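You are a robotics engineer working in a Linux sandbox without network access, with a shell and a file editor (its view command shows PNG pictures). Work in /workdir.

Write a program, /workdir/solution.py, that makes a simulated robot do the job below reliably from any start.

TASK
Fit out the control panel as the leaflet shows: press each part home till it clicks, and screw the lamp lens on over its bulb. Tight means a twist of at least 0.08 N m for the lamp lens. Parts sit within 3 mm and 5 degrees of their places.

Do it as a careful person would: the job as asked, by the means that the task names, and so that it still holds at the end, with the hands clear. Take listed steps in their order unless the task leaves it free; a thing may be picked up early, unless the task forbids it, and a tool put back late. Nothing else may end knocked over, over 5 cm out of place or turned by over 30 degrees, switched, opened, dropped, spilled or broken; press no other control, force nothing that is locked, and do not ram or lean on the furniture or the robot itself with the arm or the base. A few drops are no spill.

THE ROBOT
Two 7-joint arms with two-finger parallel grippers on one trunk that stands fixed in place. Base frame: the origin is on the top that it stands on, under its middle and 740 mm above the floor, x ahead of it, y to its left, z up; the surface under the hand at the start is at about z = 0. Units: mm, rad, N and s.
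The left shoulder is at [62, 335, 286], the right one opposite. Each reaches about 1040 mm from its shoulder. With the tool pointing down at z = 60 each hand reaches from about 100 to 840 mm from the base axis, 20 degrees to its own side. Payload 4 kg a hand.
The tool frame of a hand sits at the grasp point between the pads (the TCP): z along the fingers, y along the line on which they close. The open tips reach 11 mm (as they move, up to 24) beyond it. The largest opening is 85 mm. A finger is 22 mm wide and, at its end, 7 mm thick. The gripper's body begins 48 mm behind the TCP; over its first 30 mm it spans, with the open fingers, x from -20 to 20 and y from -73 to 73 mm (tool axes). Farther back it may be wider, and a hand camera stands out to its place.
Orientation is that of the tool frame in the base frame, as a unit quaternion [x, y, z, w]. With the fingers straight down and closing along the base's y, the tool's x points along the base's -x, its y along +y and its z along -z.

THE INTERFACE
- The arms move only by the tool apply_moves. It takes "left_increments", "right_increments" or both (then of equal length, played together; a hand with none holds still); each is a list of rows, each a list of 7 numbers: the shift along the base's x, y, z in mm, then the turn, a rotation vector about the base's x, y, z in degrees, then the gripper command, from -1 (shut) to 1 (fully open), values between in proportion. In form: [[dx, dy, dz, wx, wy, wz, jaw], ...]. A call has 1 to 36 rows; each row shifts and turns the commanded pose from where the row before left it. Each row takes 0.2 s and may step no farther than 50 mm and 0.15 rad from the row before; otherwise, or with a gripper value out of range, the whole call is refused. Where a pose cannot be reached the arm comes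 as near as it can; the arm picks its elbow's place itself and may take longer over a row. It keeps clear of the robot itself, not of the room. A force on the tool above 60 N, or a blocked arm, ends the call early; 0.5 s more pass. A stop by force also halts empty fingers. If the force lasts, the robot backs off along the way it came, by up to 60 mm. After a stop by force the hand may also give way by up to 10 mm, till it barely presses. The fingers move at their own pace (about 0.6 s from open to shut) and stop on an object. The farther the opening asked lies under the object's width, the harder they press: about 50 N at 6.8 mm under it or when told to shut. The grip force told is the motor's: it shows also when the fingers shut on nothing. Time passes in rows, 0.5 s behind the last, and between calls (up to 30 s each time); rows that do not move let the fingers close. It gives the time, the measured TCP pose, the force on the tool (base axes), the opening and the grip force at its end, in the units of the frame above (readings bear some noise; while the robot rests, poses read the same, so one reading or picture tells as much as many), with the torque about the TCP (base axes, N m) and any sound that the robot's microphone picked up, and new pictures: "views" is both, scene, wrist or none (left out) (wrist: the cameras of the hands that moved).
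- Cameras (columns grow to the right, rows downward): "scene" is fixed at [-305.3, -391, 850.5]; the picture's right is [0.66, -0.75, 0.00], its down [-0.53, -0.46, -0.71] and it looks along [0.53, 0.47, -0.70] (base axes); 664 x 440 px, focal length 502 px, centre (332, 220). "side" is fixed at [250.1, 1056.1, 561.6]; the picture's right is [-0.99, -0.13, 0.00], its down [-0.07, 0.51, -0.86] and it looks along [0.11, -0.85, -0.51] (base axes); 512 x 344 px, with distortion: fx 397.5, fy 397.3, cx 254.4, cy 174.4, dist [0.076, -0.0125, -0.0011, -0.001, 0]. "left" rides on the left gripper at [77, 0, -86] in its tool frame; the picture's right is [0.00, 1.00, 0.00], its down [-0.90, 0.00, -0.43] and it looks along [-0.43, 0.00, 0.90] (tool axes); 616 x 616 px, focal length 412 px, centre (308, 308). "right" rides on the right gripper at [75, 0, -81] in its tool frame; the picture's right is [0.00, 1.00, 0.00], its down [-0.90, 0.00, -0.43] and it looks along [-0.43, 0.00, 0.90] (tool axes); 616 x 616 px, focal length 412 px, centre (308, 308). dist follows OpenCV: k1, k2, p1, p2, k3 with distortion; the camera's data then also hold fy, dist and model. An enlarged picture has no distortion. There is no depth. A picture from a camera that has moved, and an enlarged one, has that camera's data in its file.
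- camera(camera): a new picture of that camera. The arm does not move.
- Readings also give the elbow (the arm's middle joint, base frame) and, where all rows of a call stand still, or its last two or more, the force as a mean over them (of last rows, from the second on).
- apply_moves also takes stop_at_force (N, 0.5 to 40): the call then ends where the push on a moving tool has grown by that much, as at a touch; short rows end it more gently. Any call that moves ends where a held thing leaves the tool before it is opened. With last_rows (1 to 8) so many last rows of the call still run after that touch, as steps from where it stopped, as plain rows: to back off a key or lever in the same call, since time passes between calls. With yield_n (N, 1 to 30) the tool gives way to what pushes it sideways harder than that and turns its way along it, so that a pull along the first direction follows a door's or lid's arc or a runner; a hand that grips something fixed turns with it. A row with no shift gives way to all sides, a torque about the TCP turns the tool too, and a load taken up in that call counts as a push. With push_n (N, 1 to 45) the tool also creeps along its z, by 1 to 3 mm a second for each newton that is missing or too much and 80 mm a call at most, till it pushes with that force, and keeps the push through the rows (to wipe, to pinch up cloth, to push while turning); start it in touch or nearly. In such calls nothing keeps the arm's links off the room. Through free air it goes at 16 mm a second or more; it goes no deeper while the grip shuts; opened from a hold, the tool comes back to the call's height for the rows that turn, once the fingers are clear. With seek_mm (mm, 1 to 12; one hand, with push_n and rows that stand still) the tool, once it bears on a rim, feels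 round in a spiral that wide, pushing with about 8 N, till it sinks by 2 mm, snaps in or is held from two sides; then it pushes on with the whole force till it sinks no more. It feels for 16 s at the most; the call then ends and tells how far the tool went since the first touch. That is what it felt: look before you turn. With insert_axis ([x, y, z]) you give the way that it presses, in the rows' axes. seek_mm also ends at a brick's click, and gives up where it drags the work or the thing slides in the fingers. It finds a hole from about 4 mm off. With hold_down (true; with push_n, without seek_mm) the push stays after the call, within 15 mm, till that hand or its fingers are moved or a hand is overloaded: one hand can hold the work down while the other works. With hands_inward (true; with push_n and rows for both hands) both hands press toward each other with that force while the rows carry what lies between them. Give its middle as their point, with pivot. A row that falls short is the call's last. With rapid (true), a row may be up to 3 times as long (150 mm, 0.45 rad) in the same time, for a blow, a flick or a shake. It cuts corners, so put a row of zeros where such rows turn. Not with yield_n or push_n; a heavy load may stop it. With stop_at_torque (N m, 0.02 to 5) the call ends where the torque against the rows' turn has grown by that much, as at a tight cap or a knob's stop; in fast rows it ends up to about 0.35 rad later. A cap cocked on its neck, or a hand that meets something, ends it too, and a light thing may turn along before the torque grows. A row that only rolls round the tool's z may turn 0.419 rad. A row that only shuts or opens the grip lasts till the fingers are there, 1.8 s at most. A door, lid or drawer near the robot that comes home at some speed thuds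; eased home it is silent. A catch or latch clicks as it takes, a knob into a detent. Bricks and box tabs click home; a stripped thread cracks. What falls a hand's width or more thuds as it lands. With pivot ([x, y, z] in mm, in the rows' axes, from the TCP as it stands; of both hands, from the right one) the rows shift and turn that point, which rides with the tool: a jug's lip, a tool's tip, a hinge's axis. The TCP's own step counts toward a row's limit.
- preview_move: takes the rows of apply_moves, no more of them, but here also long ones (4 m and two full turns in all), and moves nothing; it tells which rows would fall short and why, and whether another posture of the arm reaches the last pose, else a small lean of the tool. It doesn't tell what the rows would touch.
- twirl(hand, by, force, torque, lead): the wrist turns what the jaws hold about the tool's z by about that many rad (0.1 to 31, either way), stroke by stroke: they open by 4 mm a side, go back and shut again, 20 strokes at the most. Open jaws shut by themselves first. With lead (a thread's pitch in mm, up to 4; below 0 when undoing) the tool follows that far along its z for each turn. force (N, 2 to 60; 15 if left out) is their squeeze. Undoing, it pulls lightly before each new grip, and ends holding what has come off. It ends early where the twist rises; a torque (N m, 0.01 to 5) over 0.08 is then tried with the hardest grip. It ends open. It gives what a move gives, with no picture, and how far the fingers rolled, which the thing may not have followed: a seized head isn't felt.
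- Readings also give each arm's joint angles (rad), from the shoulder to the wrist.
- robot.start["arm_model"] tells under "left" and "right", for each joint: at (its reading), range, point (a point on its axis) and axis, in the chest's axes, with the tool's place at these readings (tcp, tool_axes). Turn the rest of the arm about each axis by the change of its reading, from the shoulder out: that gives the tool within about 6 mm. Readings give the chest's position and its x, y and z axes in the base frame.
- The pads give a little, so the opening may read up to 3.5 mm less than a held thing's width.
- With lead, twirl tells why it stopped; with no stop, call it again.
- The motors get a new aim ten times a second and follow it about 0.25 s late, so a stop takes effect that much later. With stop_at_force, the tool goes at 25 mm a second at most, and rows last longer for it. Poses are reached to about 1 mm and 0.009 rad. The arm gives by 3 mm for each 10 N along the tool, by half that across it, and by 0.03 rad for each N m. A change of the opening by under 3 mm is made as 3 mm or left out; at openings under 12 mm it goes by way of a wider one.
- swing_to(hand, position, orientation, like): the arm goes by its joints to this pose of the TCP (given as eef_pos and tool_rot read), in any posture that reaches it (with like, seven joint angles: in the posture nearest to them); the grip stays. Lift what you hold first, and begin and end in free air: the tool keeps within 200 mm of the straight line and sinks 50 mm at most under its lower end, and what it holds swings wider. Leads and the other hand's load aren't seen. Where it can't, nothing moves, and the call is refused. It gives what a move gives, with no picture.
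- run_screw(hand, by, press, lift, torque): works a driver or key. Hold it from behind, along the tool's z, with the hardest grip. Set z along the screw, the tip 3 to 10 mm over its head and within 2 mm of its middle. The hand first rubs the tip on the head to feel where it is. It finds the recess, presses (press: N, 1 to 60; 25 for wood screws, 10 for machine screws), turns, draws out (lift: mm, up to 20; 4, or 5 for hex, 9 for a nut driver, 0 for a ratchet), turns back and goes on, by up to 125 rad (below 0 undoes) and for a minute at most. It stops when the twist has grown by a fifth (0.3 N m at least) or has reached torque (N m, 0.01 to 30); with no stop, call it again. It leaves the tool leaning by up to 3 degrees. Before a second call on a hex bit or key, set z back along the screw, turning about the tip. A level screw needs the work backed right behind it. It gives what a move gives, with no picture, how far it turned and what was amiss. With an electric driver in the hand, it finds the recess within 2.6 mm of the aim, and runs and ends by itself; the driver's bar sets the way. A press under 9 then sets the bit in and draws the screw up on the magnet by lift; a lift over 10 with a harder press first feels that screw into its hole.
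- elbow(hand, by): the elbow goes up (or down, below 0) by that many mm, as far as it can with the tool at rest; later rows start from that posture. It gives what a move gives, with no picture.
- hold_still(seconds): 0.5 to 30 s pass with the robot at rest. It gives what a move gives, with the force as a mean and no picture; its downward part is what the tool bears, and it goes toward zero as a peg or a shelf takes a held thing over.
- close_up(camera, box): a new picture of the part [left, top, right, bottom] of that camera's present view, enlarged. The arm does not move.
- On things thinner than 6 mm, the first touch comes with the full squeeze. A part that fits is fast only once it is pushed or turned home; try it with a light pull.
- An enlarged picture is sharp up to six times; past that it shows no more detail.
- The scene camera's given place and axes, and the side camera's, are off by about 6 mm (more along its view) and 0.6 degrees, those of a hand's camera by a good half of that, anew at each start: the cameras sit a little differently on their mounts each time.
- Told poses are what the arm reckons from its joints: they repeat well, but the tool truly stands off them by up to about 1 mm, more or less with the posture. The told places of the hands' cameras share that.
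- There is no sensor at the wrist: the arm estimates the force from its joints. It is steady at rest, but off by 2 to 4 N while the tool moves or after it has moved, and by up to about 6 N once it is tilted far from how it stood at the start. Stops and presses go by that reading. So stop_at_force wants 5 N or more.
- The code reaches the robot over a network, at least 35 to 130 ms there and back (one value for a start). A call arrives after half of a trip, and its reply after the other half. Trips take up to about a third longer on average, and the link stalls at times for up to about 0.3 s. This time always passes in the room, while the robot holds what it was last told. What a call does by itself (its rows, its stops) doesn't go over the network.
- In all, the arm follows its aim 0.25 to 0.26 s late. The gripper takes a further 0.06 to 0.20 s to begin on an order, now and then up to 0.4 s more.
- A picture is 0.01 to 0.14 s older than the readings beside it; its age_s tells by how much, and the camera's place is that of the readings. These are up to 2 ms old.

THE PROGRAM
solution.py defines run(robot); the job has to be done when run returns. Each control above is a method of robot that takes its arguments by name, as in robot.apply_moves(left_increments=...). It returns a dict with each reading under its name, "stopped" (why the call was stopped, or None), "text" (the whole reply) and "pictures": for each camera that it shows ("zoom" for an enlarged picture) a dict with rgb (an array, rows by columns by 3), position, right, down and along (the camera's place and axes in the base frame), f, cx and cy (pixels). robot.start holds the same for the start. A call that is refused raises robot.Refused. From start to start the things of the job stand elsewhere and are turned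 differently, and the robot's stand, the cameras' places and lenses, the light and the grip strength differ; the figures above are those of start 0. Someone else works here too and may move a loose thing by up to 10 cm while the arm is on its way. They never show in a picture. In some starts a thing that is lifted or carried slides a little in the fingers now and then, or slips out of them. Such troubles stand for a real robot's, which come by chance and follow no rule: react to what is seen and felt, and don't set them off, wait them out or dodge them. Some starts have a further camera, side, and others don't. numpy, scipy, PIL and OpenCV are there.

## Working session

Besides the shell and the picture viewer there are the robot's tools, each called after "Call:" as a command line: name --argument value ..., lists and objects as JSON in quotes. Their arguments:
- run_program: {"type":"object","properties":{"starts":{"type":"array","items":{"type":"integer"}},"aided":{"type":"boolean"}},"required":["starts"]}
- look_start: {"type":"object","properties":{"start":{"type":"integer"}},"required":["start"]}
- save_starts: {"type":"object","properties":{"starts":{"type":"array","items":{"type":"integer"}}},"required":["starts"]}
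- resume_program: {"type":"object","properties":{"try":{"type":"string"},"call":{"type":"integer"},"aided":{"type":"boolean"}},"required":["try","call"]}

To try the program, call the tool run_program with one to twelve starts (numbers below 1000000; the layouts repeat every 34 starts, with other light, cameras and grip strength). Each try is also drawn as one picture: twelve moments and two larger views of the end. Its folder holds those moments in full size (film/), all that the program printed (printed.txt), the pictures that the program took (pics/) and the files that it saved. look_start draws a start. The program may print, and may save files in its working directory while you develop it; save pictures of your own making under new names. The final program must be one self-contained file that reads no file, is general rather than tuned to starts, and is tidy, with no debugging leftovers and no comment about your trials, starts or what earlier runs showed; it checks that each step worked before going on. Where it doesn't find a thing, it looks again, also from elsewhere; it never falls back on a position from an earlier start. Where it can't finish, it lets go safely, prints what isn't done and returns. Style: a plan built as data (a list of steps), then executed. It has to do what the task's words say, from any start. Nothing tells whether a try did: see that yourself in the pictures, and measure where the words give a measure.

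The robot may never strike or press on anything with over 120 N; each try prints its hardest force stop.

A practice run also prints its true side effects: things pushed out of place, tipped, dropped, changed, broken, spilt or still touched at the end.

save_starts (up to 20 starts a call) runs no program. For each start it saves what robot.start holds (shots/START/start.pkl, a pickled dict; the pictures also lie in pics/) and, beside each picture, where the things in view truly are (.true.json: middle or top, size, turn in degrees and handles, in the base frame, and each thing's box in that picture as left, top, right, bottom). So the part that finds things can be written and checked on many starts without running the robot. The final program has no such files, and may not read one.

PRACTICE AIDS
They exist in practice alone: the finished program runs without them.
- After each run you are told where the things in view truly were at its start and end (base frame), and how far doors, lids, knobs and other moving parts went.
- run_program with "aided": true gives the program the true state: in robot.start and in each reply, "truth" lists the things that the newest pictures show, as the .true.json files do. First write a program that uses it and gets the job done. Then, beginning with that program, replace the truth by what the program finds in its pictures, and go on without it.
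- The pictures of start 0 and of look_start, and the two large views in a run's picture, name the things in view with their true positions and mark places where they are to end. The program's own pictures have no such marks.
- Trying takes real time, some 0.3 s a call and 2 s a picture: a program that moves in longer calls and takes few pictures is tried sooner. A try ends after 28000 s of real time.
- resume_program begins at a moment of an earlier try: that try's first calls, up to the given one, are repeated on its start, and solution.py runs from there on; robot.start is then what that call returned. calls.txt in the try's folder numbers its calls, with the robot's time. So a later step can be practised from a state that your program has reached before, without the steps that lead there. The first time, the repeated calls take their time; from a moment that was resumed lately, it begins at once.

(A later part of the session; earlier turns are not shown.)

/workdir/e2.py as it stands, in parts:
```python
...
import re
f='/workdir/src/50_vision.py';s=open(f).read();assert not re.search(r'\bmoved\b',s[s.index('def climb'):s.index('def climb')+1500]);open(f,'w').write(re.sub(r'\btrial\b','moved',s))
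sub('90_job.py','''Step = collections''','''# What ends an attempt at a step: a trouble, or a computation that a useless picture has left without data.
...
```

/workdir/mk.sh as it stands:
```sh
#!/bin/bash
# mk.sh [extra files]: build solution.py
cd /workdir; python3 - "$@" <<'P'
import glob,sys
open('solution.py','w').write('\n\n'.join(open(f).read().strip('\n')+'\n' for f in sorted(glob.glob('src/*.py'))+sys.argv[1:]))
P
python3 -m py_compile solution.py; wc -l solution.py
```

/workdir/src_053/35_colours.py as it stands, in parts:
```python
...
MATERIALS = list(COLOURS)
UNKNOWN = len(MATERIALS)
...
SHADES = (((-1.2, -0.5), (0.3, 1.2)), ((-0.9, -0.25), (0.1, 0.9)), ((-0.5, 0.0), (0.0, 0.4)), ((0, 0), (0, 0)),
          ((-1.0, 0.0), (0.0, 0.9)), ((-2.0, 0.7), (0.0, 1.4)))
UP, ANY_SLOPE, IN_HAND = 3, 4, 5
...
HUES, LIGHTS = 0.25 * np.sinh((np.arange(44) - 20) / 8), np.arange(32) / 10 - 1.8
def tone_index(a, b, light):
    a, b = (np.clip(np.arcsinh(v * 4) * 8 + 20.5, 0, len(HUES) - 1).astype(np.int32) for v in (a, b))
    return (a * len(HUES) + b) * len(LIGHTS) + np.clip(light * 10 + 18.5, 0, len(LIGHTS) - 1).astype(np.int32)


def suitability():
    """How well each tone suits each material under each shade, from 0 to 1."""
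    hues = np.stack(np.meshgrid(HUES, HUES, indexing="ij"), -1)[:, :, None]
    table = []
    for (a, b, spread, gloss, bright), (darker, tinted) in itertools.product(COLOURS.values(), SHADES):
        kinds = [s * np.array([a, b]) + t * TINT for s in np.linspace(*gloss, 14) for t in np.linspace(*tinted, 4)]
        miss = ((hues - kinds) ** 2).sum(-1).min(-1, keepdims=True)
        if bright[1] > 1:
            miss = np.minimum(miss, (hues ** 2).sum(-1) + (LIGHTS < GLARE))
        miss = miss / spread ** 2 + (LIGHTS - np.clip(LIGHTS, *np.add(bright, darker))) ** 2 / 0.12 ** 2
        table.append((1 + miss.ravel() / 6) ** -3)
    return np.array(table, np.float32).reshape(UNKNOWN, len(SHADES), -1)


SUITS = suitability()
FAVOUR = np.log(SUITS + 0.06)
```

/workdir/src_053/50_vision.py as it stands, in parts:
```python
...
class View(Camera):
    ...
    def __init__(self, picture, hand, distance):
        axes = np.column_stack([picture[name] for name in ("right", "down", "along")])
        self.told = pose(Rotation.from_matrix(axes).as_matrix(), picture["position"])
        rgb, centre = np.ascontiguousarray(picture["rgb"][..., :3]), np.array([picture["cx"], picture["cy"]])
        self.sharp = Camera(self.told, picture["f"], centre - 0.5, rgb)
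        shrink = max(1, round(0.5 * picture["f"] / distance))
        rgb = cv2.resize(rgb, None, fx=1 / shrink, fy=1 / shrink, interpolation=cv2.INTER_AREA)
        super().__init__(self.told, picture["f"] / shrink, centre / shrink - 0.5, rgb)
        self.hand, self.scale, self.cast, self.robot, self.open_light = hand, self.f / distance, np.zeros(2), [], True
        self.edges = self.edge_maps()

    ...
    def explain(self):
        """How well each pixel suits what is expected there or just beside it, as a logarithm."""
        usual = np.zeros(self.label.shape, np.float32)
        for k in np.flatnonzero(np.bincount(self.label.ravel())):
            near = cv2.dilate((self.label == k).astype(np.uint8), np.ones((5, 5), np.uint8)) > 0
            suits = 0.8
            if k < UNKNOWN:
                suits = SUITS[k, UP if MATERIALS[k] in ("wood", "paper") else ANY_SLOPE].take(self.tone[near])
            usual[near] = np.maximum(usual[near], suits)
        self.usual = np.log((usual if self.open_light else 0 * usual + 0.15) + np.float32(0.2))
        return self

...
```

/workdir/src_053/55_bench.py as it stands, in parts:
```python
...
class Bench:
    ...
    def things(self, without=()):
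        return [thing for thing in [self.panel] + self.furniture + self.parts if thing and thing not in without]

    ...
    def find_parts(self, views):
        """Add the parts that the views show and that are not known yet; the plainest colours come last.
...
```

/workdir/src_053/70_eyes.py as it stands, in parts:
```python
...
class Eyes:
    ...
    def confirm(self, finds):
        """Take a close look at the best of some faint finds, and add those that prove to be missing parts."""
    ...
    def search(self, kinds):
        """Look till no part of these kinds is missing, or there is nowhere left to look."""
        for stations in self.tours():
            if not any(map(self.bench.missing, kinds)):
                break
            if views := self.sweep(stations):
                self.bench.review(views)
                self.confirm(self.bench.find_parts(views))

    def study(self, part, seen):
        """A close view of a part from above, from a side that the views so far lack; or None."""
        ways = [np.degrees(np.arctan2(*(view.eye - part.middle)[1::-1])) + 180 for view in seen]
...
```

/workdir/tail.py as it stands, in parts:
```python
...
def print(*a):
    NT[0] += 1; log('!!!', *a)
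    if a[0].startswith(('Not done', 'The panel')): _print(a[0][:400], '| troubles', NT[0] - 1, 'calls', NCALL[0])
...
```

View /workdir/runs/053_start7005/film.png

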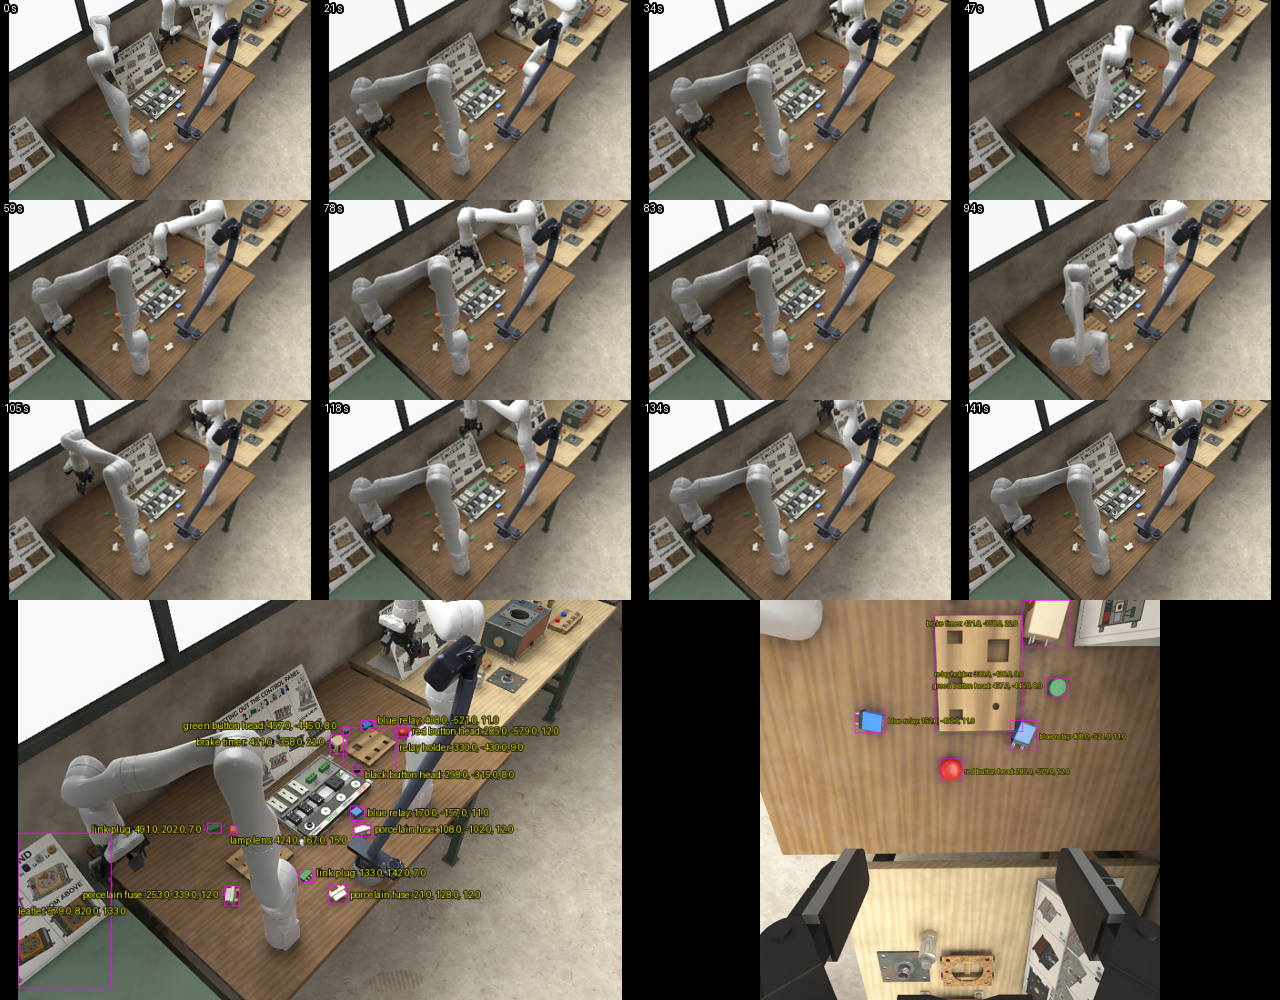

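```bash
cd /workdir; sed -n 76,326p src/55_bench.py; sed -n 1,30p src/10_geometry.py
```

```text
        taken = [part.seat for part in self.parts if part.kind == kind]
        return self.seat(kind, min(set(range(len(SEATS[kind]))) - set(taken)))

    def loose(self, kind=None):
        return [part for part in self.parts if part.seat is None and kind in (None, part.kind)]

    def in_panel(self, part):
        return not part.hand and (np.abs(apply(inverse(self.panel.pose), part.middle)[:2]) < (118, 165)).all()

    def lose(self, part):
        """Forget a part, but not where to begin looking for it."""
        self.parts.remove(part)
        self.lost.append(part)
        self.leads.append(part.middle * [1, 1, 0])

    def adopt(self, part):
        """Add a part; if it was lost at this place, it keeps its record."""
        for old in self.lost:
            if old.kind == part.kind and np.linalg.norm(old.middle - part.middle) < 20:
                part.tries, part.shifts, part.margin = old.tries, old.shifts, old.margin
        self.parts.append(part)

    def refute(self, part):
        """Forget a part, and ask for better proof before believing in one at its place again."""
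        self.refuted.append((part.kind, part.middle))
        self.lose(part)

    def scenery(self, without=()):
        if self.panel:
            top = [box("wood", *(BENCH_LOW + BENCH_HIGH) / 2, -30, (*(BENCH_HIGH - BENCH_LOW), 30))], self.panel.pose
        else:
            top = [box("wood", 330, 0, -30, (700, 1000, 30))], HERE
        return [top] + [(thing.model.solids, thing.pose) for thing in self.things(without)]

    def prepare(self, views, without=()):
        """Bring views up to date with the calibration and with what is known."""
        for view in views:
            view.cast = self.casts.get(view.hand, view.cast)
            view.mounted(self.mounts.get(view.hand, HERE)).expect(self.scenery(without))
        return views

    def guess_casts(self, views):
        """Take for each camera the colour cast at which its pictures hold both much wood and much grey."""
        a, b = np.round(100 * np.array(COLOURS["wood"][:2])).astype(int)
        for hand in {view.hand for view in self.prepare(views)}:
            hues = np.vstack([view.hues(view.label != UNKNOWN) for view in views if view.hand == hand])
            counts = cv2.GaussianBlur(np.histogram2d(*hues.T, np.arange(-0.305, 0.6, 0.01))[0], (0, 0), 2.5)
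            both = counts[:-a, :-b] * counts[a:, b:]
            self.casts[hand] = np.array(np.unravel_index(both.argmax(), both.shape)) / 100 - 0.3

    def refine_casts(self, views):
        """Measure the colour cast of each camera on the panel's grey."""
        for hand in {view.hand for view in self.prepare(views)}:
            hues = np.vstack([view.hues(view.label == MATERIALS.index("grey")) for view in views if view.hand == hand])
            for tolerance in (0.12, 0.1, 0.08):
                alike = hues[np.linalg.norm(hues - self.casts[hand], axis=1) < tolerance]
                if len(alike) > 2000:
                    self.casts[hand] = np.median(alike, axis=0)

    def find_panel(self, views):
        self.panel = None
        self.guess_casts(views)
        self.prepare(views)
        model, poses = self.panel_model, flat_poses(np.arange(200, 451, 14), np.arange(-400, 401, 14), (-12, 0, 12))
        poses, _ = climb(model, best_poses(model, poses, views, 12), views, spread_of((8, 8, 0), (0, 0, 5)), keep=0.7)
        if max(self.panel_in(view, poses[0])[1] for view in views) > 0.5:
            self.panel = Thing("panel", model, poses[0])
        return self.panel

    def panel_in(self, view, T):
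        """The panel's pose as one view has it, and the share of its edges that show."""
        if evidence(self.panel_model, T[None], view)[2, 0] < 15000:
            return T, 0
        poses, _ = climb(self.panel_model, [T] * 5, [view], spread_of((6, 6, 10), (0.3, 0.3, 1)), 11, 24, keep=0.8)
        return fit(self.panel_model, poses[0], [view], (3, 2, 1.5, 1), spread_of(10, 1))

    def calibrate(self, views):
        """Find the panel's exact pose together with the true places of the hands' cameras."""
        T, used, found = self.panel.pose, [], []
        for view in self.prepare(views, [self.panel]):
            seen, share = self.panel_in(view, T)
            if share > 0.5:
                used.append(view)
                found.append(find_edges(self.panel_model, seen, view, 1))
        if any(sum(view.hand == hand for view in used) < 2 for hand in HANDS):
            raise Missing("the cameras don't show the panel well enough")
        for view in used:
            view.mounted(HERE)
        self.panel.pose, state = adjust(found, used, T, T, spread_of((30, 30, 1.5), (0.1, 0.1, 10)),
                                        (30, 10, 3, 1, 0.5, 0.3, 0.3), mounts=True)
        self.mounts = {"left": nudge(state[-12:-6]), "right": nudge(state[-6:])}
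        self.refine_casts(used)

    def find_furniture(self, views):
        """The leaflet behind the panel and the wooden holder on either side of it."""
        self.furniture = []
        self.prepare(views)
        for kind, solids, xs, ys in (("leaflet", leaflet_solids(), (120, 260), (-160, 160)),
                                     ("holder", holder_solids(140), (-160, 120), (230, 450)),
                                     ("holder", holder_solids(124), (-120, 160), (-450, -230))):
            model = Model(solids, 500)
            poses = self.panel.pose @ flat_poses(np.arange(*xs, 12), np.arange(*ys, 12), (-16, -8, 0, 8, 16))
            near = self.best_views(views, model, self.panel.pose @ shift(np.mean(xs), np.mean(ys)), 5)
            poses, _ = climb(model, best_poses(model, poses, near, 24), near, spread_of((9, 9, 0), (0, 0, 4)), 10, keep=0.8)
            T = poses[0]
            for step in (4, 3, 1.2):
                poses = T @ flat_poses(step * np.arange(-8, 9), step * np.arange(-8, 9), step * np.arange(-2, 2.1, 0.4))
                colours, edges, _ = sum(evidence(model, poses, view) for view in views[-12:])
                T = poses[np.argmax(edges + colours / 30)]
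            T, share = fit(model, T, views[-12:], (3, 2, 1.5), spread_of((5, 5, 0.1), (0.05, 0.05, 3)))
            if kind == "leaflet" and share < 0.4:
                raise Missing("the leaflet can't be made out")
            self.furniture.append(Thing(kind, model, T))

    @staticmethod
    def best_views(views, model, T, count):
        """The views that show most of a thing at this pose, with different directions preferred."""
        middle = apply(T, model.middle)
        ways = unit([view.eye - middle for view in views])
        points = apply(T, model.points[::4]) * [1, 1, 0] + Z * np.maximum(apply(T, model.points[::4])[:, 2:], 3)
        shown = np.array([view.lookup(points)[1].mean() for view in views])
        merit = shown ** 3 * [view.f / np.linalg.norm(view.eye - middle) for view in views] * (shown > 0.25)
        chosen = []
        while len(chosen) < count and merit.max() > 0:
            chosen.append(views[merit.argmax()])
            way, merit[merit.argmax()] = ways[merit.argmax()], 0
            merit *= np.clip(np.linalg.norm(ways - way, axis=1) / 0.5, 0.3, 1)
        return chosen

    def blobs(self, kind, views, count):
        """Places where the views agree on the colour of this kind of part."""
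        model, step = self.models[kind], 4.0
        xs, ys = (np.arange(low, high, step) for low, high in zip(BENCH_LOW, BENCH_HIGH - 40))
        grid = apply(self.panel.pose, grid_of(xs, ys, model.size.min() * 0.7 + np.array([0, 13, 26])))
        total, seen = np.zeros((2, *grid.shape[:-1]), np.float32)
        for view in views:
            gain = FAVOUR[MATERIALS.index(model.solids[0].material), 2:4].max(0).take(view.tone) - view.usual
            width = max(3, round(0.6 * np.median(model.size) * view.scale))
            pixel, shown = view.lookup(grid)
            total += shown * np.maximum(cv2.blur(np.maximum(gain, -0.6), (width, width)), -0.5)[pixel]
            seen += shown
        mean = total / (seen + 0.7)
        level, mean, places = mean.argmax(2), mean.max(2), []
        while len(places) < count and mean.max() > 0.15:
            i, j = np.unravel_index(mean.argmax(), mean.shape)
            places.append(grid[i, j, level[i, j]])
            mean[np.linalg.norm(grid[:, :, 0, :2] - places[-1][:2], axis=2) < max(14, 0.75 * model.radius)] = 0
        return places

    @staticmethod
    def trust(model, T, share, views):
        """How well the views bear out a pose; parts that are truly there come to about 1."""
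        colours, _, area = sum(evidence(model, T[None], view) for view in views)[:, 0]
        return 0.5 * colours / (area + 100) + 0.8 * share

    def missing(self, kind):
        return len(SEATS[kind]) - sum(part.kind == kind for part in self.parts)

    def comb(self, kind, views, count):
        """Places in the panel and on the holders where the outline of this kind of part shows best."""
        model, seeds = self.models[kind], []
        for thing in [self.panel] + [thing for thing in self.furniture if thing.kind == "holder"]:
            step = 1.5 + model.radius / 10
            xs, ys, _ = (np.arange(low - 8, high + 8, step) for low, high in zip(thing.model.low, thing.model.high))
            spots = grid_of(xs, ys, [0]).reshape(-1, 3)
            for solid in thing.model.solids:
                over = (np.abs(spots - solid.block[:3]) < (solid.high - solid.low) / 2 + 2)[:, :2].all(1)
                spots[over, 2] = np.maximum(spots[over, 2], solid.high[2])
            spots = apply(thing.pose, spots + Z * model.size.min() / 2)
            for tile in np.array_split(spots, 1 + len(spots) // 1500):
                near = self.best_views(views, model, pose(None, tile.mean(0)), 3)
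                turns = np.array([turn(Z, yaw) @ turn(Y, 90) for yaw in range(0, 360, 30)])
                if near:
                    poses = centred(model, np.tile(turns, (len(tile), 1, 1)), tile.repeat(len(turns), 0))
                    poses, scores = climb(model, best_poses(model, poses, near, 25), near, spread_of(2.5, 12), 6, 16)
                    seeds += [(score / len(near), apply(T, model.middle)) for score, T in zip(scores, poses)]
        places = []
        for _, place in sorted(seeds, key=lambda seed: -seed[0]):
            if len(places) < count and all(np.linalg.norm(place - other) > model.radius for other in places):
                places.append(place)
        return places

    def plausible(self, part):
        """Whether a part rests on something without being inside it, or in the shade under the leaflet."""
        x, y, _ = apply(inverse(self.furniture[0].pose), part.middle)
        if x > 25 and abs(y) < 205:
            return False
        others = self.things([part])
        hard = np.vstack([thing.blocks for thing in others if thing.kind not in ("leaflet", "holder")])
        lowest = apply(part.pose, part.model.corners)[:, 2].min()
        touch = clearance(part.blocks, np.vstack([thing.blocks for thing in others]), 10)[0]
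        return clearance(part.blocks[:1], hard, 1)[0] > -4 and min(lowest, touch) < 5

    def ground(self, points):
        """The height of the wide, level face that lies under each point."""
        levels = np.zeros(len(points))
        for thing in [self.panel] + self.furniture[1:]:
            local = apply(inverse(thing.pose), points)
            for solid in thing.model.solids:
                if (solid.high - solid.low)[:2].prod() > 5000:
                    over = (np.abs(local - solid.block[:3]) < solid.block[12:15] - 2)[:, :2].all(1)
                    over &= local[:, 2] > solid.high[2] - 6
                    levels[over] = np.maximum(levels[over], apply(thing.pose, solid.high)[2])
        return levels

    def settled(self, part, T, eye):
        """Views leave the distance in doubt: the pose slid along the line of sight onto the ground, if it lies there."""
        way, corners = unit(eye - apply(T, part.model.middle)), apply(T, part.model.corners)
        lowest = (corners[:, 2] - self.ground(corners)).min()
        down = shift(*-way * lowest / max(way[2], 0.5)) @ T
        free = lowest < 0 or clearance(placed(down, part.model.blocks[:1]), self.obstacles([part]), 1)[0] > -1
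        return down if abs(lowest) < 8 and free else T

    def review(self, views):
        """Forget the loose parts that fresh views don't show where they were."""
        self.prepare(views, self.loose())
        for part in self.loose():
            around = part.middle + grid_of((-15, 0, 15), (-15, 0, 15), [15])
            near = [view for view in self.best_views(views, part.model, part.pose, 3) if view.lookup(around)[1].all()]
            if near and not part.hand:
                poses, _ = climb(part.model, [part.pose] * 3, near, spread_of(2, 4), 5, 16)
                if self.trust(part.model, *sharpen(part.model, poses[:1], near), near) < 0.45:
                    self.lose(part)

    def find_parts(self, views):
        """Add the parts that the views show and that are not known yet; the plainest colours come last.
        Gives the finds that were too faint to be added."""
        self.prepare(views)
        plain, faint = ("timer", "fuse", "black button", "bulb"), []
        for kinds, search, least in ((("relay", "red button", "lens", "link plug", "green button"), self.blobs, 0.65),
                                     (plain[:2], self.blobs, 0.7), (plain[2:], self.blobs, 0.85), (plain, self.comb, 0.6)):
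            found = []
            for kind in filter(self.missing, kinds):
                model = self.models[kind]
                for place in search(kind, views, self.missing(kind) + 3):
                    near = self.best_views(views, model, pose(None, place - model.middle), 4)
                    if near:
                        T, share = locate(model, place, near)
                        trust = self.trust(model, T, share, near) - 0.1 * (len(near) < 2)
                        found.append((trust, Thing(kind, model, tidied(kind, T))))
            for trust, part in sorted(found, key=lambda entry: -entry[0]):
                doubt = any(kind == part.kind and np.linalg.norm(place - part.middle) < 20 for kind, place in self.refuted)
                if trust > least + 0.4 * doubt and self.missing(part.kind) and self.plausible(part):
                    self.adopt(part)
                    for view in views:
                        view.draw(part.model.solids, part.pose)
                elif trust > 0.5 and not doubt:
                    faint.append((trust, part))
            for view in views:
                view.explain()
        return [part for _, part in sorted(faint, key=lambda entry: -entry[0])]
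"""Fits out the control panel in the leaflet's order.

The hands' cameras find the panel, calibrate themselves on it and find the loose parts by matching solid models to
the pictures. Each part is looked at from close by, picked up, passed to the other hand where it has to be stood
upright, measured in the fingers beside its seat and pressed in till it clicks; the lens is turned till it is tight.

The plan and its executor stand at the end of the file. Lengths are in mm, forces in N; poses are 4 x 4 matrices.
"""
import collections
import contextlib
import functools
import itertools
import math

import cv2
import numpy as np
from scipy.sparse.csgraph import dijkstra
from scipy.spatial import ConvexHull
from scipy.spatial.transform import Rotation


# ---- Poses -----------------------------------------------------------------------------------------------------------

X, Y, Z = np.eye(3)
SKEW = np.array([0.48, 0.6, 0.64])
DOWN = np.diag([-1.0, 1.0, -1.0])
RANDOM = np.random.default_rng(0)


def unit(v):
```

```bash
cd /workdir; grep -n "SUITS\|\.tone\b\|tone_index\|\.rgb\[.*\] *[-+*]\?=" src/*.py | cut -c1-190
cat >> t_mem.py <<'E'
import hashlib
print('hash',hashlib.md5(np.array([t.pose for t in bench.things()]).tobytes()).hexdigest())
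E
sed "s#'src/\*.py'#'src_053/*.py'#" t_mem.py > t_mem_old.py
python3 - <<'E'
def sub(p,a,b):
    s=open(p).read();assert s.count(a)==1,(p,a);open(p,'w').write(s.replace(a,b))
sub('src/35_colours.py','''len(HUES) - 1).astype(np.int32) for v in (a, b))
    return (a * len(HUES) + b) * len(LIGHTS) + np.clip(light * 10 + 18.5, 0, len(LIGHTS) - 1).astype(np.int32)''',
'''len(HUES) - 1).astype(np.uint16) for v in (a, b))
    return (a * len(HUES) + b) * len(LIGHTS) + np.clip(light * 10 + 18.5, 0, len(LIGHTS) - 1).astype(np.uint16)''')
sub('src/35_colours.py','''    """How well each tone suits each material under each shade, from 0 to 1."""''',
'''    """How well each tone suits each material: from 0 to 1 as it usually lies, and as a logarithm under each shade."""''')
sub('src/35_colours.py','''        table.append((1 + miss.ravel() / 6) ** -3)
    return np.array(table, np.float32).reshape(UNKNOWN, len(SHADES), -1)


SUITS = suitability()
FAVOUR = np.log(SUITS + 0.06)''','''        table.append(np.float32((1 + miss.ravel() / 6) ** -3))
    table = np.reshape(table, (UNKNOWN, len(SHADES), -1))
    usual = [UP if name in ("wood", "paper") else ANY_SLOPE for name in MATERIALS]
    return table[range(UNKNOWN), usual], np.log(table + 0.06)


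SUITS, FAVOUR = suitability()''')
sub('src/50_vision.py','''            suits = 0.8
            if k < UNKNOWN:
                suits = SUITS[k, UP if MATERIALS[k] in ("wood", "paper") else ANY_SLOPE].take(self.tone[near])
            usual[near] = np.maximum(usual[near], suits)''','''            usual[near] = np.maximum(usual[near], SUITS[k].take(self.tone[near]) if k < UNKNOWN else 0.8)''')
sub('src/50_vision.py','''        rgb = cv2.resize(rgb, None, fx=1 / shrink''','''        if shrink > 1:
            rgb = cv2.resize(rgb, None, fx=1 / shrink''')
sub('src/70_eyes.py','''                self.confirm(self.bench.find_parts(views))

    def study''','''                self.confirm(self.bench.find_parts(views))
                views.clear()

    def study''')
E
(OMP_NUM_THREADS=1 OPENBLAS_NUM_THREADS=1 python3 t_mem_old.py 053_start7005 > o1.txt 2>&1 &) ; OMP_NUM_THREADS=1 OPENBLAS_NUM_THREADS=1 python3 t_mem.py 053_start7005 > o2.txt 2>&1; sleep 15; grep -v '^\[' o1.txt; grep -v '^\[' o2.txt
```

```text
src/35_colours.py:36:def tone_index(a, b, light):
src/35_colours.py:55:SUITS = suitability()
src/35_colours.py:56:FAVOUR = np.log(SUITS + 0.06)
src/50_vision.py:89:        self.tone = tone_index(a * (1 - blown), b * (1 - blown), light + blown * np.maximum(0.95 - light, 0))
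src/50_vision.py:142:                suits = SUITS[k, UP if MATERIALS[k] in ("wood", "paper") else ANY_SLOPE].take(self.tone[near])
src/50_vision.py:168:        gain = FAVOUR.take((model.materials * len(SHADES) + shade) * FAVOUR.shape[2] + view.tone.take(index))
src/55_bench.py:212:            gain = FAVOUR[MATERIALS.index(model.solids[0].material), 2:4].max(0).take(view.tone) - view.usual
imports                rss 84 anon 38 peak 84 cpu 1
module                 rss 134 anon 87 peak 157 cpu 1
bench                  rss 148 anon 98 peak 148 cpu 8
(616, 616, 3) (616, 616, 3) 18
views                  rss 279 anon 225 peak 279 cpu 10
panel                  rss 303 anon 246 peak 303 cpu 12
calibrate              rss 322 anon 265 peak 322 cpu 18
furniture              rss 359 anon 302 peak 359 cpu 33
parts                  rss 380 anon 323 peak 380 cpu 79
hash 4ab960df04cc9c3c5f166a5ce65c2fad
imports                rss 84 anon 38 peak 84 cpu 0
module                 rss 126 anon 78 peak 170 cpu 1
bench                  rss 129 anon 79 peak 129 cpu 8
(616, 616, 3) (616, 616, 3) 18
views                  rss 241 anon 187 peak 241 cpu 10
panel                  rss 264 anon 208 peak 264 cpu 12
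calibrate              rss 281 anon 224 peak 281 cpu 18
furniture              rss 314 anon 257 peak 314 cpu 34
parts                  rss 335 anon 278 peak 335 cpu 79
hash 4ab960df04cc9c3c5f166a5ce65c2fad
```

```bash
cd /workdir; ./mk.sh; diff solution_053.py solution.py; awk 'length>130' solution.py | wc -l; grep -c -i -E "truth|pickle|open\(" solution.py; OMP_NUM_THREADS=1 python3 dry.py $(sed -n 3p drylist.txt) | tail -2; md5sum solution.py; cp solution.py solution_054.py; cp -r src src_054
```

```text
2671 solution.py
342,343c342,343
<     a, b = (np.clip(np.arcsinh(v * 4) * 8 + 20.5, 0, len(HUES) - 1).astype(np.int32) for v in (a, b))
<     return (a * len(HUES) + b) * len(LIGHTS) + np.clip(light * 10 + 18.5, 0, len(LIGHTS) - 1).astype(np.int32)
---
>     a, b = (np.clip(np.arcsinh(v * 4) * 8 + 20.5, 0, len(HUES) - 1).astype(np.uint16) for v in (a, b))
>     return (a * len(HUES) + b) * len(LIGHTS) + np.clip(light * 10 + 18.5, 0, len(LIGHTS) - 1).astype(np.uint16)
347c347
<     """How well each tone suits each material under each shade, from 0 to 1."""
---
>     """How well each tone suits each material: from 0 to 1 as it usually lies, and as a logarithm under each shade."""
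356,357c356,359
<         table.append((1 + miss.ravel() / 6) ** -3)
<     return np.array(table, np.float32).reshape(UNKNOWN, len(SHADES), -1)
---
>         table.append(np.float32((1 + miss.ravel() / 6) ** -3))
>     table = np.reshape(table, (UNKNOWN, len(SHADES), -1))
>     usual = [UP if name in ("wood", "paper") else ANY_SLOPE for name in MATERIALS]
>     return table[range(UNKNOWN), usual], np.log(table + 0.06)
360,361c362
< SUITS = suitability()
< FAVOUR = np.log(SUITS + 0.06)
---
> SUITS, FAVOUR = suitability()
759c760,761
<         rgb = cv2.resize(rgb, None, fx=1 / shrink, fy=1 / shrink, interpolation=cv2.INTER_AREA)
---
>         if shrink > 1:
>             rgb = cv2.resize(rgb, None, fx=1 / shrink, fy=1 / shrink, interpolation=cv2.INTER_AREA)
851,854c853
<             suits = 0.8
<             if k < UNKNOWN:
<                 suits = SUITS[k, UP if MATERIALS[k] in ("wood", "paper") else ANY_SLOPE].take(self.tone[near])
<             usual[near] = np.maximum(usual[near], suits)
---
>             usual[near] = np.maximum(usual[near], SUITS[k].take(self.tone[near]) if k < UNKNOWN else 0.8)
2161a2161
>                 views.clear()
0
0
The panel is fitted out. | troubles 0 calls 390
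2 sim 660 calls 390 cpu 53
c2a63b31105d9620705ccbb4dbc31d00  solution.py
```

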